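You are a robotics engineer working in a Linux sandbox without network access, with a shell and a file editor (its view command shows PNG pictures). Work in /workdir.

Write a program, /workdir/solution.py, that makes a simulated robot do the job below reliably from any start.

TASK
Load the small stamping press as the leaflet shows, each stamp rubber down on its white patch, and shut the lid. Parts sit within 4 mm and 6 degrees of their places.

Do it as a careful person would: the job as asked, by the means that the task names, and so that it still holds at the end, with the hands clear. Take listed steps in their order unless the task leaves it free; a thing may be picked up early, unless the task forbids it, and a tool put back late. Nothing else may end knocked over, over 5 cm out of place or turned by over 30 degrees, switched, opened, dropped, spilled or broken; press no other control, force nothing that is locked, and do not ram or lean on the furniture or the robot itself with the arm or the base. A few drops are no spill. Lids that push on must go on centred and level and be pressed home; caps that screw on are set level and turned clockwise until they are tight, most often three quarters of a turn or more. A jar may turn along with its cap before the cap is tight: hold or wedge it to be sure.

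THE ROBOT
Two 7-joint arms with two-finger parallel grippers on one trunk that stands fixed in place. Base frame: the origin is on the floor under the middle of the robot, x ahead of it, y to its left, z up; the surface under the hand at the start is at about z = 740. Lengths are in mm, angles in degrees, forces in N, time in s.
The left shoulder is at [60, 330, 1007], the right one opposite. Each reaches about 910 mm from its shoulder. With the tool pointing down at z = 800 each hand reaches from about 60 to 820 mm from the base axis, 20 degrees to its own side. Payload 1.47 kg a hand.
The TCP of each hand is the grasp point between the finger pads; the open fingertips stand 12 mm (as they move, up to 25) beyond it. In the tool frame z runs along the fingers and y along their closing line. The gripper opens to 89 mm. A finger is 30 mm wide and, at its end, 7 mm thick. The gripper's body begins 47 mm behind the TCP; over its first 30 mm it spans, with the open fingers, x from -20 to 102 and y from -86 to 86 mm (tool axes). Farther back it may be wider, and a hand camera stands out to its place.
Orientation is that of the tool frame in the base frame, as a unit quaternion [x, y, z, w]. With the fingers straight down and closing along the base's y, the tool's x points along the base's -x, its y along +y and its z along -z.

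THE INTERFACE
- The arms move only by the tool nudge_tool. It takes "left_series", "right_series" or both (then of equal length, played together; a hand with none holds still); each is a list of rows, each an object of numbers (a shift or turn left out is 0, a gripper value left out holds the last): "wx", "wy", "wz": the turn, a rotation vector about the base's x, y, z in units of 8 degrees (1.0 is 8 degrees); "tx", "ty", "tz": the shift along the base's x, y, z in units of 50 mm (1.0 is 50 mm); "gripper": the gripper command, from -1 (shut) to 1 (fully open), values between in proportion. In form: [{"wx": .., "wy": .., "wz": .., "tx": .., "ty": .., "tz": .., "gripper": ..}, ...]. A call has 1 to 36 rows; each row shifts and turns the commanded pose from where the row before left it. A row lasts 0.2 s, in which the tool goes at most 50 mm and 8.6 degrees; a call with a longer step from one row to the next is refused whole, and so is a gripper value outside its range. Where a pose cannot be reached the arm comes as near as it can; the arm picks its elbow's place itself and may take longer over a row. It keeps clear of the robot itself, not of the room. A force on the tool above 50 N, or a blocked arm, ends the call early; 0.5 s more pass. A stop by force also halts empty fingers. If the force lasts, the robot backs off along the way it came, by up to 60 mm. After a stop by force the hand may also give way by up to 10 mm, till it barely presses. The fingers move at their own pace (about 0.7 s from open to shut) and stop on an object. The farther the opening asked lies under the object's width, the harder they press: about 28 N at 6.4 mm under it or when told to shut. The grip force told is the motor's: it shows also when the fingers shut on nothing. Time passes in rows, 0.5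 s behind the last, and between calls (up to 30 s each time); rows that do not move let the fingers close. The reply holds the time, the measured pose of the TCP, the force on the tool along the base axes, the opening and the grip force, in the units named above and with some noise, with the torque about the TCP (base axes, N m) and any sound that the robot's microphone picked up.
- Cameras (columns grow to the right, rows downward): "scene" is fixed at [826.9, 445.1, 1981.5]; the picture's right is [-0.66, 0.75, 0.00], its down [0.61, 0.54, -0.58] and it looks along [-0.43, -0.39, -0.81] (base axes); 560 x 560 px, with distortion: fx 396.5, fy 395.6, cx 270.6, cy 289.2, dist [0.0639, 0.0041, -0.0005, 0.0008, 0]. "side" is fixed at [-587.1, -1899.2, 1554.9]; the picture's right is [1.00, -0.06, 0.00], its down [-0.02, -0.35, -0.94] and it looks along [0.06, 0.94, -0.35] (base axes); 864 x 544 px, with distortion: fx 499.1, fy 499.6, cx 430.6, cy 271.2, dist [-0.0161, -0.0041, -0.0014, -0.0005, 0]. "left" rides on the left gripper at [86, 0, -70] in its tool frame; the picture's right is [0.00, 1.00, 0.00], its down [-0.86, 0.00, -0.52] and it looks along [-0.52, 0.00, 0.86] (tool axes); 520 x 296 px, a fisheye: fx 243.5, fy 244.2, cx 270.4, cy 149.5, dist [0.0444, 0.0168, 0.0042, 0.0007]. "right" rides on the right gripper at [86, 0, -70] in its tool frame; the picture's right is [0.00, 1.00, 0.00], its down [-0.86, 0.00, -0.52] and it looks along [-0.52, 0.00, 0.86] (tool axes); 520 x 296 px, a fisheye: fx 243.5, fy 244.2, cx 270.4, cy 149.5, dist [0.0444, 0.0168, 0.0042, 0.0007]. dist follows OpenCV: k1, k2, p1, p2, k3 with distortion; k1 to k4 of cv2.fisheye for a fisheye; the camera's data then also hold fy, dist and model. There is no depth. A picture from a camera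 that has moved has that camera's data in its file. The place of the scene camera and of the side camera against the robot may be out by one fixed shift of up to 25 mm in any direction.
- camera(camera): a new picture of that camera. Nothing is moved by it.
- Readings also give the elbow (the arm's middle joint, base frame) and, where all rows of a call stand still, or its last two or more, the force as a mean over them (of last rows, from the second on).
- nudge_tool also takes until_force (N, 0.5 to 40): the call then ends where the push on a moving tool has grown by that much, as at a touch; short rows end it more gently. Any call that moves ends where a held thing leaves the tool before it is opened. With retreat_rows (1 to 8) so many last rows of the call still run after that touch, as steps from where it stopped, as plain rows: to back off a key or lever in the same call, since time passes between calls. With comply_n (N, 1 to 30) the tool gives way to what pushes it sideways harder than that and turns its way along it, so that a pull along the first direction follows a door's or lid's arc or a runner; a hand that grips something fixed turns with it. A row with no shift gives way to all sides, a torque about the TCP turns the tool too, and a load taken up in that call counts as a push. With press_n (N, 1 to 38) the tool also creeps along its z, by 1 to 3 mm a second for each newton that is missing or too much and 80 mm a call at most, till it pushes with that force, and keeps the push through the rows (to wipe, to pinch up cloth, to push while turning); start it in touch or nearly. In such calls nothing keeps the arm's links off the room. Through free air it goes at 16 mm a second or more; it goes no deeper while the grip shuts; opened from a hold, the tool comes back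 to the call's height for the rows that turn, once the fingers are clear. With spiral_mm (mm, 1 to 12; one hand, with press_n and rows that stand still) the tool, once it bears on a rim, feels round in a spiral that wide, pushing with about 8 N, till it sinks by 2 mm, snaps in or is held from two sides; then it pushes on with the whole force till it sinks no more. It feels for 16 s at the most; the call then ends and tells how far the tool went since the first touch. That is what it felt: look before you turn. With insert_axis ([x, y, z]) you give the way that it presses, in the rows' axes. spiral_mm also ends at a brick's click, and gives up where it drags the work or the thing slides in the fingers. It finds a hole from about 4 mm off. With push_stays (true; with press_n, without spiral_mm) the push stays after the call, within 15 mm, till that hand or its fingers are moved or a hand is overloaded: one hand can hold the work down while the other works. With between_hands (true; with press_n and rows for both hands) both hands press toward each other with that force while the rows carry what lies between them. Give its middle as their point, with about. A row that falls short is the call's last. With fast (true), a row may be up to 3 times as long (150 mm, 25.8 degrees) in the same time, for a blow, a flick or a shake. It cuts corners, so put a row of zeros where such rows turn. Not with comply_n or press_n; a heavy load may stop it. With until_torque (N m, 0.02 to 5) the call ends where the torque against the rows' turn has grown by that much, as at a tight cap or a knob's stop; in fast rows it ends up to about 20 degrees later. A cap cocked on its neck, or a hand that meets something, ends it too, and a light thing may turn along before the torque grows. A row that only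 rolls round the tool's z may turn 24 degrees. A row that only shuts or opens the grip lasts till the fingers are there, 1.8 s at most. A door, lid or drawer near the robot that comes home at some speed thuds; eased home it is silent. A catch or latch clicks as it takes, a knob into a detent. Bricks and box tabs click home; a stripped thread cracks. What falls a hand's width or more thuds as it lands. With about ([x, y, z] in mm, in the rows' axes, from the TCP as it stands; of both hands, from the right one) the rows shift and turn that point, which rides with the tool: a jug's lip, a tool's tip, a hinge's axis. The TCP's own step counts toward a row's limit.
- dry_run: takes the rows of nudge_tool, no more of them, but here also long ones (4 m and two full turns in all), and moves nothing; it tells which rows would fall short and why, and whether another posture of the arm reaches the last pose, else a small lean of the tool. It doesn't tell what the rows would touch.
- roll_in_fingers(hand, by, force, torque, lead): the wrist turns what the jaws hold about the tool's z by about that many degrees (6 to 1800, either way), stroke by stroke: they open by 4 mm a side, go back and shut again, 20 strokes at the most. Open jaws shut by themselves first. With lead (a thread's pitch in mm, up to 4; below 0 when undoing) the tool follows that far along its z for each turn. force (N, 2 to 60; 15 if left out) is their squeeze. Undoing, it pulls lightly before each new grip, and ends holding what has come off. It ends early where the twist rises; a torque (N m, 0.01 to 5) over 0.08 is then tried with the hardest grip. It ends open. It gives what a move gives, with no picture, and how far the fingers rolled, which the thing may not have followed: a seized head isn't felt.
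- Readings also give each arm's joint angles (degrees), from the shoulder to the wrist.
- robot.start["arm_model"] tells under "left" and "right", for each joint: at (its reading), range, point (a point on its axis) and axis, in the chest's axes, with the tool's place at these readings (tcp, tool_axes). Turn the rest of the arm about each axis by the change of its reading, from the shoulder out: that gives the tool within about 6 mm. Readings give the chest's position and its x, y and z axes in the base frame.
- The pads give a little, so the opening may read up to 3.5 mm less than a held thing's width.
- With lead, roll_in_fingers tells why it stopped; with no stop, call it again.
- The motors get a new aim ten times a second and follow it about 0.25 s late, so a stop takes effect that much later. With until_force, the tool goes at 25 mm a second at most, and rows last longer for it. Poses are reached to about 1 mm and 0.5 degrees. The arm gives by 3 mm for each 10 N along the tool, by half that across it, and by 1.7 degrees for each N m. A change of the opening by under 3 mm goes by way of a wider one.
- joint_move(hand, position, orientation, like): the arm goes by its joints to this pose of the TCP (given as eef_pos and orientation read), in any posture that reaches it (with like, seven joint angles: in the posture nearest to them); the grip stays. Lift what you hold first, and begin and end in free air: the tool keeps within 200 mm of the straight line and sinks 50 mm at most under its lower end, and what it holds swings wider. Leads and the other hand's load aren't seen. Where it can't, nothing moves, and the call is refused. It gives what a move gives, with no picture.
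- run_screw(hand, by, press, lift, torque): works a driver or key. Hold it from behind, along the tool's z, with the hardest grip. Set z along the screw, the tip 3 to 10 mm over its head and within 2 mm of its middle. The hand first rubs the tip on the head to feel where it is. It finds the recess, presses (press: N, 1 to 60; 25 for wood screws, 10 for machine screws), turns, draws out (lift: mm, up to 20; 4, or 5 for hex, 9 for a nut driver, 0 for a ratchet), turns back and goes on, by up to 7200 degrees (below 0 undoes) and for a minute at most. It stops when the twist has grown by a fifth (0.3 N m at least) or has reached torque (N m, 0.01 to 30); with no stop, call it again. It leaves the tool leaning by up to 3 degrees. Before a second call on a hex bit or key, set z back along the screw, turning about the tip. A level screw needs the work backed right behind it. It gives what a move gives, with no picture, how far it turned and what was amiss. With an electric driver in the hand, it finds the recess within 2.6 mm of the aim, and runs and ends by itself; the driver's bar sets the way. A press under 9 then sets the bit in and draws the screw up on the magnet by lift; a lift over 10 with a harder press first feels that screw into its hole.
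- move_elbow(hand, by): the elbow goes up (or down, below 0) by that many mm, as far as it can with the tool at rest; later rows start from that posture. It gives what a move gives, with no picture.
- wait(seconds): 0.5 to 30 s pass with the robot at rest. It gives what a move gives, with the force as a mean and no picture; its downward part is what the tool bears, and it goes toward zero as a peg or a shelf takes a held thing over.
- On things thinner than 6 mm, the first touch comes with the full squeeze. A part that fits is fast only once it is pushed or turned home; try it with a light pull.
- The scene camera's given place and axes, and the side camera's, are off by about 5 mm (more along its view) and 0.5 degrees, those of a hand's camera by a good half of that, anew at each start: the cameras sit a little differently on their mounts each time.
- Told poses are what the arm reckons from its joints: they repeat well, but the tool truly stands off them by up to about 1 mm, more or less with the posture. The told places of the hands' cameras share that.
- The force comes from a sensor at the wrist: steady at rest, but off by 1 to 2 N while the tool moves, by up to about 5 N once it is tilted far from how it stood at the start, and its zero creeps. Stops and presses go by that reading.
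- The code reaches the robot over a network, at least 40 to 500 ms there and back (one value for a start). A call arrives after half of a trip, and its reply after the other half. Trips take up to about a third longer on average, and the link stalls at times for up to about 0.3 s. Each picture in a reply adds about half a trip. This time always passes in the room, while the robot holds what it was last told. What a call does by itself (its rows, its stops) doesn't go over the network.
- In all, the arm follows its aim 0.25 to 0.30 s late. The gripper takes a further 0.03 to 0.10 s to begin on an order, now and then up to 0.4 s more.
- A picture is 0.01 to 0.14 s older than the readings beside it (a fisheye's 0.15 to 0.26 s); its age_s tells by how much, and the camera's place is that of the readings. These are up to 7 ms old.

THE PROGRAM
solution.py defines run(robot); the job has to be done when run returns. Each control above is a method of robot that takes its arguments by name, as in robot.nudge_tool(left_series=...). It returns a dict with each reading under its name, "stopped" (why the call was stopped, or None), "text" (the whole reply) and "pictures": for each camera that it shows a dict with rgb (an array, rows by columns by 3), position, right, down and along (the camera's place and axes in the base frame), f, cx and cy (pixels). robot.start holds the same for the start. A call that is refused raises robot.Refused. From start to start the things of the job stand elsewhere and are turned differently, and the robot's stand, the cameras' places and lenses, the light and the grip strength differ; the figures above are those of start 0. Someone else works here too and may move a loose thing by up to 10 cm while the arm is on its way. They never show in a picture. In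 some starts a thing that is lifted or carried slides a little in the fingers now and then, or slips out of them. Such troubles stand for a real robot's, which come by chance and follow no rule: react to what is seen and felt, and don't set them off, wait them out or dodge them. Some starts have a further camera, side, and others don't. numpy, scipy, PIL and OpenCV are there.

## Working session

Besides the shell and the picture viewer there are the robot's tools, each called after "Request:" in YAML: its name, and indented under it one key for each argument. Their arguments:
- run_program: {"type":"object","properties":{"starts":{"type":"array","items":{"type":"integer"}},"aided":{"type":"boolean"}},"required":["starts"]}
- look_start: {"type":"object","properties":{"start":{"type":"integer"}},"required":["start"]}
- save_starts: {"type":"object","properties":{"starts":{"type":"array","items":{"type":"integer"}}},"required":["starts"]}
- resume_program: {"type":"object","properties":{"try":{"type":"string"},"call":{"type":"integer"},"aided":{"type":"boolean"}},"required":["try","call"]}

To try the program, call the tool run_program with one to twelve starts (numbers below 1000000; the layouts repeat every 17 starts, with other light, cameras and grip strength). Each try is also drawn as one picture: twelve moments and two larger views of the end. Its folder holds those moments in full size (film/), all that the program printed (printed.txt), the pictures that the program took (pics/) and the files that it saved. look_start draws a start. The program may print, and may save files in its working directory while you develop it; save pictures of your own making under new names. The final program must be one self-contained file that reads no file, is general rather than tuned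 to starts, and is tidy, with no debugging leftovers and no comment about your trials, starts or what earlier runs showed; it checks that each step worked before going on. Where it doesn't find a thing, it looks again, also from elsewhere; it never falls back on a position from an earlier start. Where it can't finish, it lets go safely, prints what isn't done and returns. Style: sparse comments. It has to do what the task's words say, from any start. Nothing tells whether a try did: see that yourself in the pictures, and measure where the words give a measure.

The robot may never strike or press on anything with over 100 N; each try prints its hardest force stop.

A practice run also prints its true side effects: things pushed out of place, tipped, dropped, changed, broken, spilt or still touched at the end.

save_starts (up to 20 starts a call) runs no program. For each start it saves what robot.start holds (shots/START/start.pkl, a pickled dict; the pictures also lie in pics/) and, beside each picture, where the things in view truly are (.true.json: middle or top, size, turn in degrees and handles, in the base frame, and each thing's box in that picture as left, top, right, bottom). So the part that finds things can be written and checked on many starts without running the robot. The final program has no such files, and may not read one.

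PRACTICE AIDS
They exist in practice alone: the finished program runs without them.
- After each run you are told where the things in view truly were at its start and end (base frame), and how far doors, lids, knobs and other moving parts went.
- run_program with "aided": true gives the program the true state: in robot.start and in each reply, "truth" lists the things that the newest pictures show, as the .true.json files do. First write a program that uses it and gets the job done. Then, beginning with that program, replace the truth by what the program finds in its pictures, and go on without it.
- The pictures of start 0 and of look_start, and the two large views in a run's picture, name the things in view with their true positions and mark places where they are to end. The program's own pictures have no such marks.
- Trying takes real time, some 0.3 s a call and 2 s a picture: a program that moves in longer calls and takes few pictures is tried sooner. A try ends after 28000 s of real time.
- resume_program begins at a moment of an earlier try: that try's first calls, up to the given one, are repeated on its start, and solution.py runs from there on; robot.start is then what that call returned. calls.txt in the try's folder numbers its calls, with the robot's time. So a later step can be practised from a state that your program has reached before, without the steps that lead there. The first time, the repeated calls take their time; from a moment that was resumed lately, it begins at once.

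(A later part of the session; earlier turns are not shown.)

```bash
cd /workdir && cat dev/p3c.py
```

```text
# ---------------------------------------------------------------- the magnets and stamps

class Parts:
    def __init__(self, bench, lid):
        self.bench, self.lid = bench, lid
        self.known, self.placed, self.mistaken = [], bench.placed, []
        for view in bench.overview:
            if view.arm is bench.left:
                self.spot(view, view.onto(view.centre, TABLE), 320)
        pointed = [part for part in self.known if part.kind in (HEART, BUTTERFLY)]
        for part in self.known:
            if pointed and part.kind is not MAGNET:
                part.pose = part.kind.like(part.pose, max(pointed, key=lambda p: p.score).pose)
        TRACE("known", bench.left, [(p.kind.name[2:7], round(p.score, 2), *p.pose.p[:2].round().tolist()) for p in self.known])

    # what lies where

    def loose(self, kind=None):
        return [part for part in self.known if part not in self.placed.values() and kind in (None, part.kind)]

    def goal(self, place):
        return self.bench.press @ self.bench.card @ place.pose

    def in_well(self, point):
        return (np.abs(self.bench.press.inv @ point)[:2] < FRAME).all()

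    def from_lid(self, points):
        return np.min([Column(box.corners()).beside(points) for box in self.bench.lid_boxes(OPEN)], 0)

    def covered(self, part, margin=2.0):
        on_lid = part.pose.p[2] > RIM + 2
        return not on_lid and self.from_lid(part.corners()).min() < margin

    def columns(self, without=None):
        """What the fingers have to keep clear of."""
        boxes = [Box(self.bench.press @ Pose.flat(*(side * (FRAME + WELL) / 2), RIM - 8), (*np.where(side, 8, FRAME), 8))
                 for side in np.r_[np.eye(2), -np.eye(2)]]
        boxes += [self.bench.room["bin"], *(self.bench.lid_boxes(OPEN) if self.bench.lid_angle == OPEN else ())]
        return [Column(thing.corners()) for thing in boxes + self.known if thing and thing is not without]

    def spot(self, view, near, radius):
        """Notes the missing parts that the view shows."""
        near, napkins = np.r_[near[:2], TABLE + 8], self.bench.room["bin"]
        tab = self.bench.lid_boxes(self.bench.lid_angle)[1].pose.p
        decoy = view.onto(view.project(tab), near[2] + 4)
        for kind in dict.fromkeys(place.kind for place in PLACES if place not in self.placed):
            for score, pose in kind.spot(view, near, radius, 1.75)[:8]:
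                if (kind is MAGNET and np.linalg.norm(pose.p - decoy) < 16) or (napkins and napkins.distance(pose.p) < 0):
                    continue
                if any(k is kind and np.linalg.norm(pose.p - p) < 12 for k, p in self.mistaken):
                    continue
                rivals = [part for part in self.known if part.pose.gap(pose)[0] < 16]
                if all(score > part.score for part in rivals):
                    self.known = [part for part in self.known if part not in rivals] + [Part(kind, pose, score)]
        for kind in KINDS:
            for part in sorted(self.loose(kind), key=lambda p: -p.score)[6 if kind is MAGNET else 2:]:
                self.known.remove(part)

    def look_around(self, point, turn=180):
        view = self.bench.look_over(point, turn, 260)
        if view is not None:
            self.spot(view, point, 230)
            TRACE("around", view.arm, point[:2], [(p.kind.name[2:7], round(p.score, 2), *p.pose.p[:2].round().tolist()) for p in self.loose() if p.score < 1])

    def close_views(self, part, turn):
        """Two pictures from either side of the part."""
        point, options = part.pose.p, []
        for rank, arm in enumerate(self.bench.arms_for(point)):
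            for lean, flip in itertools.product((0, 20, 35), (0, 180)):
                if not options or min(option[0] for option in options) > 2 * rank + lean / 20:
                    R = outward(arm, point, lean) @ rot(Z, part.pose.yaw + turn + flip) @ DOWN
                    tools = [Pose(point + R @ vec(0, side, -75), R) for side in (-45, 45)]
                    plan = arm.plan(tools, 89)
                    if plan:
                        options.append((plan[0] + 2 * rank + lean / 20, arm, plan[1], tools))
        if not options:
            return None
        _, arm, q, tools = min(options, key=lambda option: option[0])
        arm.travel(tools[0], q)
        first = arm.look()
        arm.follow(tools[1])
        return [first, arm.look()]

    def inspect(self, part):
        """Measures the part and its neighbours from close by; forgets what is not there."""
        for turn in (0, 50, -70):
            views = self.close_views(part, turn)
            found = views and locate(views, part.kind, part.pose, 30)
            TRACE("inspect", views and views[0].arm, part.kind.name, found and (found[0].p, round(found[0].yaw), found[0].R[2], round(found[1], 2)))
            if found:
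                break
        if not found or any(other.pose.gap(found[0])[0] < 6 for other in self.placed.values() if other is not part):
            self.known.remove(part)
            return False
        part.blocked = part.blocked if part.pose.gap(found[0])[0] < 5 else ()
        part.pose, part.score = levelled(found[0]), 1.0
        for other in self.loose():
            if other is not part and other.score < 1 and other.pose.gap(part.pose)[0] < 65:
                found = locate(views, other.kind, other.pose, 15)
                if found and found[0].gap(part.pose)[0] > 6:
                    other.pose, other.score = levelled(found[0]), 1.0
                elif other.score < 0.7:
                    self.known.remove(other)
        return True

    def find(self, kind):
        """A loose part of that kind, freshly measured."""
        rounds = [self.bench.press.p] + [vec(x, y, 0) for x, y in ((620, 220), (580, 430), (420, 280), (720, 60), (430, 20))]
        spots, self.mistaken = [*rounds, "lid", vec(740, 380, 0), vec(560, -220, 0), "again", *rounds], []
        for step in range(40):
            if self.loose(kind):
                part = min(self.loose(kind), key=lambda p: (p.score < 0.65, self.covered(p, 20), not self.in_well(p.pose.p), -p.score))
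                likely = part.score > 0.65
                if self.inspect(part):
                    return part
                self.mistaken.append((kind, part.pose.p))
                if likely:
                    self.look_around(part.pose.p)
            elif not spots:
                break
            elif not isinstance(spot := spots.pop(0), str):
                self.look_around(spot, 180 if step % 2 else 110)
            elif spot == "lid":
                self.uncover()
            else:
                self.mistaken = []
        raise Trouble(f"{kind.name} is not to be found")

    @cached_property
    def bare(self):
        points = plane((530, 150), (250, 350), 5, TABLE)
        return points[np.any([plain(view, points) for view in self.bench.overview], 0)]

    def clearings(self, near):
        """Free spots of the bench, the nearest first."""
        room = [Column(box.corners()) for box in self.bench.room.values() if box] + self.columns()
        spots = self.bare[np.min([column.beside(self.bare) for column in room] + [self.from_lid(self.bare) - 10], 0) > 50]
        spots = spots[np.argsort(np.linalg.norm((spots - near)[:, :2], axis=1))]
        for _ in range(14):
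            if len(spots):
                yield spots[0]
                spots = spots[np.linalg.norm(spots - spots[0], axis=1) > 70]

    # moving one part

    def plan(self, part, goals, grips=None):
        """The handiest way to bring the part to one of the goals, or None."""
        columns, options, best = self.columns(part), [], (np.inf, None)
        if part.pose.p[2] > RIM + 2:
            columns = [column for column in columns if column.top > part.pose.p[2]]
        for grip in grips or part.grips():
            fingers, take = finger_points(grip.width + 5), part.pose @ grip.tool
            spare = min([9] + [column.distance(take @ fingers) for column in columns])
            risk = 15 * part.risk(take @ fingers)
            for goal in goals if spare > -0.5 else ():
                gap = min([9] + [column.distance(goal @ grip.tool @ fingers) for column in columns])
                if gap > 0:
                    cost = grip.cost + risk + max(0, 5 - spare) / 2 + max(0, 3 - gap) + abs(part.pose.gap(goal)[1]) / 360
                    options.append((cost, grip, goal, grip.width + 5 + np.clip(2 * spare - 3, 0, 0 if part.blocked else 4)))
        for cost, grip, goal, opening in sorted(options, key=lambda option: option[0]):
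            if cost > best[0] - 0.3:
                break
            take, put, height = part.pose @ grip.tool, goal @ grip.tool, self.carry_height(part.pose.p, goal.p)
            for rank, arm in enumerate(self.bench.arms_for(part.pose.p)):
                plan = arm.plan([take + Z * 40, take, *carried(take, put, grip, height), put, put + Z * 45], opening)
                if plan and cost + plan[0] + rank < best[0]:
                    best = cost + plan[0] + rank, Move(arm, plan[1], grip, goal, opening, height)
        return best[1]

    def carry_height(self, start, end):
        """As low as the way allows."""
        tall = [box for box in self.bench.room.values() if box and box.corners()[:, 2].max() > LID_TOP + 6]
        for height in (max(783, start[2] + 15), 835):
            way = np.linspace(np.r_[start[:2], height], np.r_[end[:2], height], 30)
            if all(d.min() >= min(42, d[0] - 2, d[-1] - 2) for d in (box.distance(way) for box in tall)):
                return height
        return 900

    @staticmethod
    def refit(view, part):
        """The part's pose in one picture, or None if it is not about where it was."""
        pose, share = fit_marks([view], part.pose, part.kind.marks, (4, 4, 0, 0, 0, 4), (5, 3, 2))
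        TRACE("refit", view.arm, part.kind.name, share, *part.pose.gap(pose))
        return pose if share > 0.5 else None

    def pick(self, part, move):
        """Returns the tool's pose at the grip."""
        arm, grip, take = move.arm, move.grip, part.pose @ move.grip.tool
        arm.grip(move.opening)
        arm.travel(take + Z * 40, move.q)
        pose = self.refit(arm.look(), part)
        part.doubted = not part.doubted and (pose is None or part.pose.gap(pose)[0] > 3)
        if part.doubted:
            raise Miss(f"{part.kind.name} is no longer there")
        arm.follow(take + Z * 20, speed=60)
        arm.trim(take + Z * 20)
        if arm.follow(take + Z * 9, speed=12, guard=2) or arm.touch(-Z * 18, speed=5) is not None:
            floor = arm.pose.p[2] + part.kind.tip_gap - take.p[2]
        else:
            floor = 0.0
        TRACE("down", arm, floor, grip.width, move.opening, grip.cost)
        if floor < 4.5:
            take += Z * min(max(floor, -1.5), floor / 2 + 1)
            arm.follow(take, speed=15)
            if -4.5 < arm.grip(0) - grip.width < 2.5:
                arm.loaded = True
                TRACE("held", arm)
                return take
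            arm.grip(move.opening)
        part.blocked += (take @ finger_points(move.opening),)
        arm.follow(arm.aim + Z * 45, speed=60)
        raise Miss(f"the fingers got no hold of {part.kind.name}")

    def hold_check(self, part, move, stop):
        arm = move.arm
        if stop or arm.opening < move.grip.width - 5:
            TRACE("lost", arm, stop)
            part.pose = Pose.flat(*(arm.pose @ move.grip.tool.inv).p[:2], TABLE + 8, (arm.pose @ move.grip.tool.inv).yaw)
            arm.loaded = arm.opening >= move.grip.width - 5
            arm.let_go()
            raise Miss(f"{part.kind.name} slipped from the fingers")

    def set_down(self, part, move, put, unsure):
        """Lets the part go where it touches down. Returns False, still holding it, if it touches much too early."""
        arm = move.arm
        if arm.follow(put + Z * unsure, speed=15, guard=2) and arm.opening > move.grip.width - 5:
            return False
        arm.touch(-Z * (unsure + 5), speed=4)
        TRACE("put", arm, arm.pose.p - put.p)
        self.hold_check(part, move, None)
        part.pose, part.blocked = Pose(arm.pose.p, put.R) @ move.grip.tool.inv, ()
        arm.grip(arm.opening + 5)
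        arm.loaded = False
        arm.follow(arm.aim + Z * 12, speed=20)
        arm.follow(arm.aim + Z * 38, speed=100)
        return True

    def shift(self, part, move):
        arm, grip, in_press = move.arm, move.grip, self.in_well(move.goal.p)
        relative = self.bench.press.inv @ move.goal
        take, put = self.pick(part, move), move.goal @ grip.tool
        lifted, hover = carried(take, put, grip, move.height)
        self.hold_check(part, move, arm.follow(take + Z * 8, speed=20, guard=15) or arm.follow(lifted, hover, speed=120))
        free = True
        if in_press:
            free = self.bench.track_press(arm.look()) and move.goal.gap(self.bench.press @ relative)[0] < 15
            TRACE("hover", arm, free)
            put = self.bench.press @ relative @ grip.tool
        if free:
            self.hold_check(part, move, arm.follow(put + Z * 20, speed=40))
            arm.trim(put + Z * 20)
            if self.set_down(part, move, put, 6 if in_press else 14):
                part.pose.p[2] = move.goal.p[2] if in_press else part.pose.p[2]
                return
        self.hold_check(part, move, arm.follow(hover, lifted, speed=120))
        if not self.set_down(part, move, take, 6):
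            arm.let_go()
        self.bench.see_press()
        raise Miss(f"the place for {part.kind.name} was not free")

    # moving parts out of awkward places

    def set_aside(self, part, near, suits=lambda moved: True):
        for spot in self.clearings(near):
            lying = rot(Z, part.pose.yaw) @ rot(X, 90 * np.sign(part.pose.R[2, 1]) * part.on_side)
            goals = [Pose(spot + Z * (6 if part.on_side else 4), rot(Z, turn) @ lying) for turn in (0, 90, -90)]
            move = self.plan(part, goals)
            if move and suits(move.goal):
                self.shift(part, move)
                return True
        return False

    def topple(self, part):
        """Tips a magnet that lies on its side so far that it falls flat when let go."""
        side = np.sign(part.pose.R[2, 1])
        for spot in self.clearings(part.pose.p):
            goals = [Pose(spot + Z * 7.5, rot(Z, yaw) @ rot(X, side * 35)) for yaw in range(0, 360, 45)]
            move = not part.blocked and self.plan(part, goals, [part.grip(90 + 90 * side, 0, -10)])
            if move:
                self.shift(part, move)
                part.pose = Pose.flat(*part.pose.p[:2], part.pose.p[2] - 3.5, part.pose.yaw)
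                return True
        return self.set_aside(part, vec(480, 250, 0))

    def uncover(self):
        """Moves away what lies under the open lid."""
        hidden = [part.pose.p for part in self.loose() if self.covered(part, 30)]
        point = np.mean(hidden or [self.bench.lid_boxes(OPEN)[1].pose.p], 0)
        with suppress(Miss), self.lid.raised(point):
            self.mistaken = []
            self.look_around(point)
            for _ in range(10):
                hidden = [part for part in self.loose() if self.covered(part, 30)]
                if not hidden:
                    break
                part = max(hidden, key=lambda p: (-len(p.blocked), p.score))
                with suppress(Miss):
                    if self.inspect(part) and self.covered(part, 30) and not self.set_aside(part, part.pose.p):
                        self.known.remove(part)
                        self.mistaken.append((part.kind, part.pose.p))

    # the places

    def sits(self, part, place, within):
        goal = self.goal(place)
        distance, turn = goal.gap(part.kind.like(part.pose, goal))
        card = self.bench.press @ self.bench.card
        overlap = -Box(card + Z * CARD_TOP, (*CARD.half[:2], 20)).distance(part.corners()).min() if part.kind is MAGNET else 0
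        TRACE("sits", None, part.kind.name, distance, turn, part.pose.p[2] - goal.p[2], overlap)
        return (distance < within and abs(turn) < 1.5 * within and overlap < 0.4
                and not part.tilted and abs(part.pose.p[2] - goal.p[2]) < 3)

    def check(self, view, part, place, within):
        pose = self.refit(view, part)
        part.pose = pose or part.pose
        return (pose and self.sits(part, place, within)) or (self.inspect(part) and self.sits(part, place, within))

    def fill(self, place):
        for attempt in range(12):
            try:
                part = self.find(place.kind)
                goals = [self.goal(place) @ Pose.flat(0, 0, 0, turn) for turn in ((0, 180) if place.kind is MAGNET else (0,))]
                move = not (self.covered(part) or part.on_side or part.tilted or part.blocked) and self.plan(part, goals)
                if move:
                    self.shift(part, move)
                    view = move.arm.look()
                    self.bench.track_press(view)
                    if self.check(view, part, place, min(2 + 0.3 * attempt, 2.9)):
                        self.placed[place] = part
                        return
                elif not self.covered(part) and (self.topple(part) if part.on_side else self.relay(part, goals)):
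                    continue
                elif self.covered(part, 30):
                    self.uncover()
                else:
                    raise Trouble(f"{place.kind.name} cannot be brought to its place")
            except Miss as miss:
                TRACE("miss", None, str(miss))
        raise Trouble(f"{place.kind.name} does not stay in its place")

    def relay(self, part, goals):
        """Puts the part where it can be gripped anew, perhaps by the other hand."""
        def suits(pose):
            known, self.known = self.known, [other for other in self.known if other is not part]
            move, self.known = self.plan(Part(part.kind, pose), goals), known
            return move is not None

        return self.set_aside(part, vec(460, (part.pose.p[1] + goals[0].p[1]) / 2, 0), suits)

    def load(self, places):
        for _ in range(3):
            for place in places:
                if place not in self.placed:
                    self.fill(place)
            view = self.bench.see_press()
            for place, part in list(self.placed.items()):
                if not self.check(view, part, place, 3.2):
                    del self.placed[place]
            if len(self.placed) == len(places):
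                return
        raise Trouble("the parts do not stay in their places")


def run(robot):
    bench = Bench(robot)
    lid, steps = Lid(bench), ["foam pad", "grid sheet", "card", "magnets", "stamps", "shutting the lid"]
    TRACE("start", bench)
    try:
        bench.survey()
        sheets = Sheets(bench)
        for sheet in (PAD, GRID, CARD):
            sheets.load(sheet)
            steps.pop(0)
        parts = Parts(bench, lid)
        parts.load(PLACES[:4])
        sheets.corner_card(2.2)
        steps.pop(0)
        parts.load(PLACES)
        steps.pop(0)
        lid.turn_to(0.0)
        print("The press is loaded and shut.")
    except (Trouble, robot.Refused) as trouble:
        print(f"Not done: {', '.join(steps)} ({trouble}).")
    for arm in (bench.left, bench.right):
        with suppress(Trouble, robot.Refused):
            arm.let_go()
```

```bash
cd /workdir && cat dev/p2.py dev/x3.py && cat dev/p2a.py
```

```text
def ramp(value, low, high):
    return np.clip((value - low) / (high - low), 0, 1).astype(np.float32)


def wooden(view):
    return (np.abs(view.hue - (0.18, -0.29)) < (0.1, 0.14)).all(-1).astype(np.float32)


def grey(view):
    return ramp(np.linalg.norm(view.hue - (0.01, -0.04), axis=-1), 0.2, 0.12)


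def teal(view):
    return ramp(view.hue[..., 1] - 0.35 * view.hue[..., 0], 0.03, 0.2) * ramp(view.hue[..., 0], -0.1, -0.3)


def red(view):
    return ramp(view.hue[..., 0], 0.3, 0.6) * ramp(view.hue[..., 1], -0.4, -0.25)


def lilac(view):
    return ramp(view.hue.min(-1), 0.0, 0.1)


def plane(middle, half, step, height):
    """A level grid of points; x runs along the columns and y along the rows."""
    xs, ys = (middle[i] + np.arange(-half[i], half[i] + step / 2, step) for i in (0, 1))
    return np.stack(np.broadcast_arrays(xs, ys[:, None], float(height)), -1)


def blobs(mask):
    labels = ndimage.label(mask)[0]
    return [np.argwhere(labels[box] == i + 1) + (box[0].start, box[1].start)
            for i, box in enumerate(ndimage.find_objects(labels))]


def measure_cast(view):
    """Channel gains that give the table its usual colour."""
    colours, seen = view.sample(plane((520, 0), (280, 550), 8, TABLE), view.rgb)
    r, g, b = colours[seen].T
    wood = np.median(colours[seen][(r > 1.06 * g) & (g > 1.15 * b) & (g > 40)], axis=0)
    return vec(1.21, 1, 0.725) * wood[1] / wood


def nudged(pose, change):
    return pose @ Pose(change[:3], rot(change[3:6], 1))


def line(a, b, outward, spacing):
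    """Points along an edge, each with the edge's direction and the way out of the body."""
    a, b = np.asarray(a, float), np.asarray(b, float)
    n = max(3, int(np.linalg.norm(b - a) / spacing))
    points = a + np.outer((np.arange(n) + 1) / (n + 1), b - a)
    return np.stack(np.broadcast_arrays(points, unit(b - a), unit(outward)), 1)


def outline(half, eye, spacing, middle=(0, 0, 0), without=None):
    """Edges around those faces of a box that the eye sees, less the face whose normal is `without`."""
    half, eye = np.asarray(half, float), eye - middle
    faces = [s * axis for axis in (X, Y, Z) for s in (-1, 1)]
    shown = [eye @ f > np.abs(f) @ half and not np.array_equal(f, without) for f in faces]
    edges = [np.zeros((0, 3, 3))]
    for (f, f_shown), (g, g_shown) in itertools.permutations(zip(faces, shown), 2):
        if f_shown and not g_shown and f @ g == 0:
            centre, run = middle + (f + g) * half, np.cross(f, g) * half
            edges.append(line(centre - run, centre + run, g, spacing))
    return np.concatenate(edges)


def find_edges(view, pose, edges, image, reach, least):
    """Looks across each edge for the step in the image: a fall on the way out, or any change of a colour image.
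    Returns the edge points that have one, the pixels found and the picture's normals there."""
    at = view.project(pose @ edges[:, 0])
    along, out = (view.project(pose @ (edges[:, 0] + 0.5 * edges[:, i])) - at for i in (1, 2))
    along /= np.linalg.norm(along, axis=1, keepdims=True) + 1e-9
    normal = along[:, ::-1] * (1, -1)
    normal *= np.where((normal * out).sum(1) < 0, -1, 1)[:, None]
    offsets = np.arange(-reach - 1.5, reach + 1.6, 0.5)
    pixels = (at[:, None, None] + offsets[:, None, None] * normal[:, None, None]
              + np.arange(-1.5, 2)[:, None] * along[:, None, None])
    values, seen = view.read(pixels, image)
    profile = values.mean(2)
    step = profile[:, :-4] - profile[:, 4:]
    step, offsets = np.linalg.norm(step, axis=2) if step.ndim == 3 else step, offsets[2:-2]
    peak = (step[:, 1:-1] >= step[:, :-2]) & (step[:, 1:-1] > step[:, 2:])
    liking = np.where(peak, step[:, 1:-1], 0) * np.exp(-0.7 * (offsets[1:-1] / reach) ** 2)
    rows, k = np.arange(len(at)), liking.argmax(1) + 1
    before, top, after = (step[rows, k + i] for i in (-1, 0, 1))
    offset = offsets[k] + 0.25 * (before - after) / np.minimum(before - 2 * top + after, -1e-6)
    visible = seen.all((1, 2))
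    good = visible & (top > least) & (liking.max(1) > 0)
    return edges[good, 0], (at + offset[:, None] * normal)[good], normal[good], visible.sum()


def fit_marks(views, pose, marks, freedom, reaches, calibrate=False):
    """Moves the pose until the marks found in the views meet their points. `marks(view, pose, reach)` gives
    results as of find_edges. Returns the pose and the share of the visible marks that agree with it."""
    arm, start, change = views[0].arm, pose, np.zeros(6)
    spread = np.r_[np.maximum(freedom, 1e-3), [2, 2, 3.5, 0.3, 0.3, 0.3] if calibrate else []]
    for reach in reaches:
        found = [(view, *result) for view in views for result in marks(view, pose, reach)]

        def misses(x):
            moved, mount = nudged(start, x), x[6:] if calibrate else None
            return np.concatenate([((view.project(moved @ points, mount) - pixels) * normals).sum(1)
                                   for view, points, pixels, normals, _ in found])

        def residuals(scaled):
            miss = misses(scaled * spread) / max(0.5, reach / 4)
            return np.r_[np.sign(miss) * np.sqrt(np.log1p(miss ** 2)), scaled]

        x = np.r_[change, arm.mount if calibrate else []]
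        x = least_squares(residuals, x / spread, max_nfev=12).x * spread
        change, pose = x[:6], nudged(start, x)
        if calibrate:
            arm.mount = x[6:]
    return pose, (np.abs(misses(x)) < 1.2).sum() / max(12, sum(f[-1] for f in found))


# ---------------------------------------------------------------- finding the press

FRAME, WELL, RIM, FLOOR = vec(91, 115), vec(75, 99), 758.0, 744.0
DOT = vec(-83, -107, RIM)


def spot_dot(view, pose, reach):
    patch = pose @ plane(DOT, (7 + reach, 7 + reach), 0.5, RIM)
    weight, seen = view.sample(patch, red(view))
    if not seen.all() or not 25 < weight.sum() / 4 < 160:
        return np.zeros((0, 3)), np.zeros((0, 2)), np.zeros((0, 2)), 0
    middle = view.project((patch * weight[..., None]).sum((0, 1)) / weight.sum())
    return np.tile(DOT, (12, 1)), np.tile(middle, (12, 1)), np.tile(np.eye(2), (6, 1)), 12


def press_marks(view, pose, reach):
    eye = pose.inv @ view.camera().p
    outer = outline((*FRAME, 8.5), eye, 8, Z * (RIM - 8.5))
    outer = outer[outer[:, 0, 0] < FRAME[0] - 1]
    if reach > 4:
        return [find_edges(view, pose, outer, grey(view), reach, 0.3), spot_dot(view, pose, reach)]
    inner, well = [np.zeros((0, 3, 3))], np.r_[WELL, 0]
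    for side in (X, -X, Y, -Y):
        if (side * well - eye) @ side > 0.25 * (eye[2] - RIM):
            middle, run = side * well + Z * RIM, np.cross(Z, side) * well
            inner.append(line(middle - run, middle + run, -side, 8))
    return [find_edges(view, pose, outer, view.rgb, reach, 14), spot_dot(view, pose, reach),
            find_edges(view, pose, np.concatenate(inner), view.rgb.mean(2), reach, 6)]


def find_press(views):
    """Tries a dark frame in every direction around each red dot."""
    rim, around = (np.concatenate([line((*a, RIM), (*b, RIM), Z, 12)[:, 0] for a, b in zip(c, np.roll(c, 1, 0))])
                   for c in ((FRAME + margin) * [(1, 1), (1, -1), (-1, -1), (-1, 1)] for margin in (-7, 14)))
    turns = np.array([rot(Z, yaw) for yaw in range(0, 360, 2)])
    greys, best = [grey(view) * (view.logs.mean(2) < np.percentile(view.logs, 70)) for view in views], (0.5, None)
    for view in views:
        for blob in blobs(red(view) * view.clear > 0.3):
            dot = view.onto(blob.mean(0)[::-1], RIM)
            if not 3 <= len(blob) < 400 or not 150 < dot[0] < 1000 or abs(dot[1]) > 700:
                continue
            shares = []
            for ring in (rim, around):
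                points = dot + (ring - DOT) @ turns.transpose(0, 2, 1)
                values, seen = np.array([v.sample(points, g) for v, g in zip(views, greys)]).swapaxes(0, 1)
                shares.append((values * seen).sum((0, 2)) / np.maximum(seen.sum((0, 2)), 0.7 * len(ring)))
            score = shares[0] - shares[1]
            if score.max() > best[0]:
                R = turns[score.argmax()]
                best = score.max(), Pose(dot - R @ DOT, R)
    return best[1]


# ---------------------------------------------------------------- finding the sheets in their holder

SLOT = 746.0


@dataclass(frozen=True)
class Sheet:
    """Its frame lies as the press's will: z is the face that ends up, and x points up while it stands in the holder."""
    name: str
    half: tuple
    rest: float
    face: callable
    back: callable


def black(view):
    return ramp(view.logs.mean(2) - np.percentile(view.logs, 70), -0.7, -1.0)


def lit_grey(view):
    return grey(view) * (1 - black(view))


PAD = Sheet("the foam pad", (74, 98, 2), FLOOR, black, black)
GRID = Sheet("the grid sheet", (74, 98, 1), FLOOR + 4, lit_grey, black)
CARD = Sheet("the card", (57, 81, 0.5), FLOOR + 5.5, lilac, grey)


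def upper_edges(views, near, height, length):
    """Straight edges of that length that the views agree on at that height, as poses with z across the edge."""
    step, half, found = 2.0, 150, []
    maps = [np.dstack(view.sample(plane(near, (half * step,) * 2, step, height), view.logs)).astype(np.float32)
            for view in views]
    for yaw in range(-51, 52, 3):
        steps, seen = [], []
        for image in (cv2.warpAffine(m, cv2.getRotationMatrix2D((half, half), yaw, 1), m.shape[:2]) for m in maps):
            change = np.linalg.norm(cv2.Sobel(cv2.blur(image[..., :3], (5, 1)), -1, 0, 1), axis=2)
            steps.append(cv2.dilate(np.tanh(change), np.ones((3, 1))))
            seen.append(cv2.erode(image[..., 3], np.ones((5, 5))) > 0.99)
        agreed = np.where(np.sum(seen, 0) >= 2, np.where(seen, steps, 1).min(0), 0.5).astype(np.float32)
        kernel = np.r_[np.full(12, -0.5 / 24), np.full(int(length / step), step / length), np.full(12, -0.5 / 24)]
        score = cv2.GaussianBlur(cv2.filter2D(agreed, -1, kernel[None]), (0, 0), 1)
        for row, column in np.argwhere((score > 0.35) & (score == cv2.dilate(score, np.ones((11, 41))))):
            R = rot(Z, yaw)
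            middle = np.r_[near[:2], height] + R @ vec(column - half, row - half, 0) * step
            found.append((score[row, column], Pose(middle, R @ np.c_[Z, X, Y])))
    return sorted(found, key=lambda f: -f[0])[:60]


def find_sheet(views, sheet, near):
    """Needs views of both its sides."""
    half = np.array(sheet.half, float)
    strip = plane((half[0] - 18, 0), (8, half[1] - 10), 4, 0)
    looks = [(view, sheet.face(view), sheet.back(view)) for view in views]

    def likeness(pose):
        shares = {1: [0], -1: [0]}
        for view, face, back in looks:
            sight = unit(view.camera().p - pose @ (X * half[0])) @ pose.R[:, 2]
            values, seen = view.sample(pose @ strip, face if sight > 0 else back)
            if abs(sight) > 0.12 and seen.mean() > 0.4:
                shares[np.sign(sight)].append(values[seen].mean())
        return min(1.0, 2.5 * max(shares[1]), 2.5 * max(shares[-1])) * (max(shares[1]) + max(shares[-1]) + 2) / 4

    def marks(view, pose, reach):
        edges = outline(half, pose.inv @ view.camera().p, 5)
        return [find_edges(view, pose, edges[edges[:, 0, 0] > half[0] - 55], view.rgb, reach, 10)]

    poses = [(score, edge @ Pose(-X * half[0], rot(X, flip)))
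             for score, edge in upper_edges(views, near, SLOT + 2 * half[0], 2 * half[1]) for flip in (0, 180)]
    score, pose = max(((score * likeness(pose), pose) for score, pose in poses), key=lambda f: f[0], default=(0, None))
    if score < 0.3:
        return None
    pose, share = fit_marks(views, pose, marks, (1, 10, 10, 4, 0.5, 0.5), (8, 4, 2, 2))
    return pose if share > 0.55 else None


import pickle, traceback
OUT=open('trace.txt','w')
def say(*a): print(*a,file=OUT,flush=True)
LOG=[]; WATCH=['']; B=[None]; SEEN={}; EV=[]
_look=Arm.look
def look(self):
    v=_look(self); b=B[0]
    LOG.append(dict(tag=traceback.extract_stack(limit=3)[1].name,t=self.state['t'],side=self.side,pic=self.state['pictures'][self.side],tool=(v.tool.p,v.tool.R),opening=v.opening,truth=self.state.get('truth'),extra=(self.mount.copy(),self.gain.copy()),press=b.press and (b.press.p,b.press.R),card=b.card and (b.card.p,b.card.R)))
    return v
Arm.look=look
_call=Arm._call
def call(self,control,**a):
    try: r=_call(self,control,**a)
    except self.robot.Refused as e:
        say('REFUSED',control,str(e)[:150]); raise
    for w in ('heard','leant'):
        for l in r['text'].split('\n'):
            if w in l: say(f"{self.state['t']:.0f} NOTE",control,l[:100])
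    if r['stopped'] and 'until_force' not in a: say(f"{self.state['t']:.0f} STOP",control,r['stopped'][:120])
    return r
Arm._call=call
np.set_printoptions(suppress=True,precision=1,linewidth=200)
def fmt(x):
    if isinstance(x,(float,np.floating)): return f'{x:.2f}' if abs(x)<1 else f'{x:.1f}'
    if isinstance(x,str): return x[:50]
    if isinstance(x,tuple): return ' '.join(fmt(y) for y in x)
    return str(x)
def TRACE(tag,arm,*a):
    if tag=='start': B[0]=arm; return
    st=B[0].left.state; out=''
    if arm: out=f" {arm.side[0]} o{arm.opening}"
    if tag in ('pinch','out','hover','side','floor','ladder','card','slide','held','put','lost','sits','swing') and st.get('truth'):
        pr=[t for t in st['truth'] if 'stamping press' in t['name']]
        P=Pose.flat(*pr[0]['centre'][:2],0,pr[0]['yaw'])@Pose.flat(-3.5,0) if pr else B[0].press
        for t in st['truth']:
            if 'size' not in t: continue
            key=(t['name'],tuple(t['centre']))
            if key not in SEEN and len(SEEN) and 'board' not in t['name']:
                if tag in('held','hover','out','pinch','put') and arm and 'press' not in t['name']: out+=f" |{t['name'][:6]} hand{arm.pose.inv@vec(*t['centre'])} y{wrap(t['yaw']-arm.pose.yaw,180):.0f} t{t['tilt']}"
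                else: out+=f" |{t['name'][:6]} {P.inv@vec(*t['centre'])} y{wrap(t['yaw']-P.yaw):.0f} t{t['tilt']}"
        for t in st['truth']: SEEN[(t['name'],tuple(t['centre']))]=1
    if tag in ('miss','lost','slid'): EV.append(f"{st['t']:.0f}{tag}")
    say(f"{st['t']:.0f} {tag}",*[fmt(x) for x in a],out)
_run=run
def judge(robot):
    T={}
    for e in LOG[-1:]+[dict(truth=robot.camera(camera='scene').get('truth'))]:
        T={}
        for t in e['truth'] or []: 'size' in t and T.setdefault((t['name'],tuple(t['centre'])),t)
        lid=[t['now'] for t in e['truth'] or [] if 'now' in t]
    T=list(T.values()); pr=[t for t in T if 'stamping press' in t['name']]
    if not pr: return ''
    P=Pose.flat(*pr[0]['centre'][:2],0,B[0].press.yaw)@Pose.flat(-3.5,0); out=[]
    for n,goal,sym,tl in [('foam',Pose.flat(0,0,746),180,None),('grid',Pose.flat(0,0,749),180,0),('lilac',CORNERED+Z*750,360,0)]+[('teal' if pl.kind is MAGNET else pl.kind.name.split()[1],CORNERED@pl.pose@Pose.flat(0,0,0,180),pl.kind.symmetry,0 if pl.kind is MAGNET else 180) for pl in PLACES]:
        g=P@goal; c=[t for t in T if n in t['name']]
        if not c: out.append(n[:2]+'?'); continue
        t=min(c,key=lambda t:np.linalg.norm(g.p-t['centre'])); d=np.linalg.norm(g.p-t['centre']); a=wrap(t['yaw']-g.yaw,sym)
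        out.append(f"{n[:2]}{d:.1f}"+(f"/y{a:.0f}" if abs(a)>2 else '')+(f"/t{t['tilt']}" if tl is not None and abs(t['tilt']-tl)>1 else ''))
    return ' '.join(out)+f' lid{lid}'
def run(robot):
    try: _run(robot)
    finally:
        pickle.dump(dict(log=LOG,truth=robot.start.get('truth') or []),open('log.pkl','wb'))
        b=B[0]; r=judge(robot) if robot.start.get('truth') and b.press else ''
        print(r,' '.join(EV[:12])); say('END',r)

    def ray(self, pixels):
        flat = (np.asarray(pixels, float) - self.centre) / self.focal
        t = r = np.linalg.norm(flat, axis=-1, keepdims=True) + 1e-9
        for _ in range(8):
            t = r / np.polyval(np.r_[self.dist[::-1], 1], t * t)
        return np.concatenate([flat / r * np.sin(t), np.cos(t)], -1) @ self.camera().R.T

    def onto(self, pixels, height):
        rays, eye = self.ray(pixels), self.camera().p
        return eye + rays * (height - eye[2]) / np.minimum(rays[..., 2:], -1e-3)

    @cached_property
    def clear(self):
        """1 where the picture is not hidden by the hand's own fingers."""
        mask = np.ones(self.rgb.shape[:2], np.uint8)
        inner, tip = self.opening / 2 - 0.5, tip_reach(self.opening) + 1
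        for sign in (-1, 1):
            for width, near, far in ((9, tip - 14, tip), (16, tip - 44, tip - 11), (22, tip - 75, tip - 44)):
                grid = np.mgrid[-16:16:3j, inner:inner + width:3j, near:far:4j].reshape(3, -1).T * (1, sign, 1)
                cv2.fillConvexPoly(mask, cv2.convexHull(np.int32(self.project(self.tool @ grid))), 0)
        return cv2.erode(mask, np.ones((3, 3)), borderValue=0).astype(np.float32)

    @cached_property
    def logs(self):
        """Logarithms of the colours, without the camera's cast."""
        return np.log(cv2.GaussianBlur(self.rgb, (0, 0), 0.6) * self.arm.gain + 12).astype(np.float32)

    @cached_property
    def hue(self):
        """Red over green and blue over green."""
        return self.logs[..., ::2] - self.logs[..., 1:2]

    def read(self, pixels, image):
        """The image's values at the pixels, and which of them can be seen."""
        shape, n = pixels.shape[:-1], pixels.size // 2
        at = np.pad(pixels.reshape(-1, 2), ((0, 1024 - n % 1024), (0, 0))).reshape(-1, 1024, 2).astype(np.float32)
        values, clear = (cv2.remap(i, at, None, cv2.INTER_LINEAR).reshape(-1, *i.shape[2:])[:n] for i in (image, self.clear))
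        return values.reshape(shape + image.shape[2:]), clear.reshape(shape) > 0.99

    def sample(self, points, image):
        return self.read(self.project(points), image)
```

```bash
cd /workdir && cat dev/h.py dev/ed.py dev/sheet.py; ls runs | tail -8; sed -n 95,112p runs/019_start17/calls.txt | cut -c1-400; cat runs/019_start17/trace.txt | cut -c1-250 | tail -20
```

```text
import sys,pickle,glob,time,types
sys.path.insert(0,'/workdir/dev')
from ut import save,grid,gam
import os
PARTS=[f for f in ('p1','p2a','p2','p2c','p2d','p2e','p3','p3b','p3c') if os.path.exists(f'/workdir/dev/{f}.py')]
exec(compile(''.join(open(f'/workdir/dev/{f}.py').read() for f in PARTS),'/tmp/all.py','exec'))
open('/tmp/all.py','w').write(''.join(open(f'/workdir/dev/{f}.py').read() for f in PARTS))
def TRACE(*a): pass
np.set_printoptions(suppress=True,precision=2,linewidth=200)
def loadrun(d):
    D=pickle.load(open(d+'/log.pkl','rb'))
    arms={s:types.SimpleNamespace(side=s,mount=np.zeros(6),gain=np.ones(3)) for s in ('left','right')}
    views=[]
    for e in D['log']:
        v=View(e['pic'],arms[e['side']],Pose(*e['tool']),e['opening']); v.tag=e['tag']; v.extra=e.get('extra'); v.truth=e['truth']; views.append(v)
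    T={}
    for t in list(D['truth'])+[t for e in D['log'] for t in (e['truth'] or [])]: T.setdefault((t['name'],tuple(t['centre'])),t)
    return arms,views,list(T.values())
def named(T,n): return [t for t in T if n in t['name']]
def true_press(T):
    pr=named(T,'stamping press')[0]; return Pose.flat(*pr['centre'][:2],0,pr['yaw'])@Pose.flat(-3.5,0)
RUNS=[d for d in sorted(glob.glob('/workdir/runs/01[01]_start*')) if os.path.exists(d+'/log.pkl') and os.path.getsize(d+'/log.pkl')>1e6]
def u8(x): return np.clip(x,0,255).astype(np.uint8)
def starts(d,arms):
    out=[]
    for s in ('left','right'):
        import json
        p=json.load(open(f'{d}/pics/000_{s}.json')); p['rgb']=cv2.imread(f'{d}/pics/000_{s}.png')[...,::-1]
        R=np.array([p['right'],p['down'],p['along']]).T@np.array([[0,1,0],[-0.8556,0,-0.5176],[-0.5176,0,0.8556]])
        v=View(p,arms[s],Pose(np.array(p['position'])-R@CAMERA_AT,R),88.8); v.tag='start'; out.append(v); arms[s].gain=measure_cast(v)
    return out
def calibrated(d):
    arms,views,T=loadrun(d); S=starts(d,arms)
    c=find_press(S+[v for v in views if v.tag=='survey'][:2]); P={}
    for s in ('right','left'):
        P[s],q=fit_marks([v for v in views if v.tag in('press','survey') and v.arm.side==s],c,press_marks,(20,20,0,0,0,5),(12,8,4,2,2),True)
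    return arms,views,T,S,P
NAMED=dict(star=STAR,butterfly=BUTTERFLY,daisy=DAISY,greeting=GREETING,leaf=LEAF,heart=HEART)
def tilt(p): return np.degrees(np.arccos(np.clip(p.R[2,2],-1,1)))
def overlay(v,items,c,half=60,s=3):
    u=v.project(c); x,y=int(u[0])-half,int(u[1])-half
    M=np.array([[s,0,-x*s],[0,s,-y*s]],float); im=cv2.warpAffine(gam(u8(v.rgb),.8),M,(2*half*s,2*half*s),flags=cv2.INTER_CUBIC)
    for pts in items:
        for q in v.project(pts): cv2.circle(im,(int(round((q[0]-x)*s)),int(round((q[1]-y)*s))),1,(255,0,0),-1)
    return im
def replay(d):
    arms,views,T=loadrun(d); D=pickle.load(open(d+'/log.pkl','rb'))['log']
    for v,e in zip(views,D):
        v.t=e['t']; v.press=e['press'] and Pose(*e['press']); v.card=e['card'] and Pose(*e['card']); v.arm.mount,v.arm.gain=e['extra']
    return arms,views,T
def sub(f,*pairs):
    p=f'/workdir/dev/{f}.py'; s=open(p).read()
    for a,b in zip(pairs[::2],pairs[1::2]):
        assert s.count(a)==1,(f,s.count(a),a); s=s.replace(a,b)
    open(p,'w').write(s)
import sys; sys.path.insert(0,'/workdir/dev')
from ut import *
d=sys.argv[1]; pat=sys.argv[2]; a=int(sys.argv[3]) if len(sys.argv)>3 else 0; e=int(sys.argv[4]) if len(sys.argv)>4 else 999
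fs=[f for f in sorted(glob.glob(d+'/pics/*.png')) if any(p in f for p in pat.split(','))][a:e]
ims=[]
for f in fs:
    im=gam(cv2.imread(f)[...,::-1],.75)
    if 'flip' in sys.argv: im=im[::-1,::-1]
    im=np.ascontiguousarray(im); cv2.putText(im,os.path.basename(f)[:-4],(4,14),0,.5,(255,255,0),1); ims.append(im)
save('/workdir/v/a.png',grid(ims,3)); print(len(fs))
014_start17
014_start37
015_start37
016_start17
017_start17
018_start17
019_start17
019_start37
95 164.8 s wait
96 164.9 s camera
97 167.0 s nudge_tool
98 170.3 s joint_move
99 173.0 s nudge_tool
100 174.3 s nudge_tool
101 176.3 s nudge_tool
102 177.4 s nudge_tool
103 178.4 s joint_move
104 182.4 s joint_move
105 183.4 s joint_move
106 184.5 s wait
107 184.6 s camera
108 186.0 s nudge_tool
109 186.9 s nudge_tool
110 187.7 s nudge_tool
111 188.6 s nudge_tool
112 192.8 s nudge_tool
115 pushed 0.41  r o4.1
118 floor None -1.2  r o4.1 |thick  [ -8.7  -0.6 802. ] y0 t50
135 ladder 17.9 None  r o50.5 |thick  [ -3.2   0.6 766. ] y0 t15
138 ladder None  r o50.0 |thick  [ -0.1  -0.1 746. ] y0 t0
146 track False 1.0 0.61 0.28  r o50.0
156 feel [0. 0.] -0.24  r o0.0
174 pinch None  r o1.6 |magnet hand[-0.5 -0.4 72.8] y-90 t90
177 out None  r o1.6 |magnet hand[ 0.1 -0.5 72.3] y-83 t89
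184 track False 0.97 0.59 -0.27  r o1.6
184 hover  r o1.6 |lilac  hand[  -3.1 -104.8  250.7] y-74 t91 |magnet hand[-0.1  1.  71.8] y85 t50 |sheet  hand[ -17.8 -104.8  310.8] y-74 t0
196 side None 4.6  r o1.6 |magnet [ -8.3  -5.6 814. ] y-6 t50
198 pushed -0.24  r o1.6
198 pushed -0.24  r o1.6
198 pushed -0.24  r o1.6
200 floor None 0.83  r o1.6 |magnet [ -7.8  -1.2 805. ] y-1 t50
217 ladder 19.3 1.2  r o50.5 |magnet [ -2.3   0.1 764. ] y0 t12 |thick  [ -1.    0.4 746. ] y0 t0
220 ladder None  r o50.5 |magnet [ -0.1  -0.1 749. ] y0 t0
228 track False 0.97 0.55 0.18  r o50.5
238 feel [0. 0.] -0.74  r o0.0
END fo1.0 gr0.2 li194.2/y16/t91 te334.3/y81 te332.1/y81 te292.5/y-9 te204.5/y-9 st289.3/y4 bu385.3/y163 da448.4/y13 gr220.5/y148 le394.9/y-52 he324.9/y148 lid[178.0]
```

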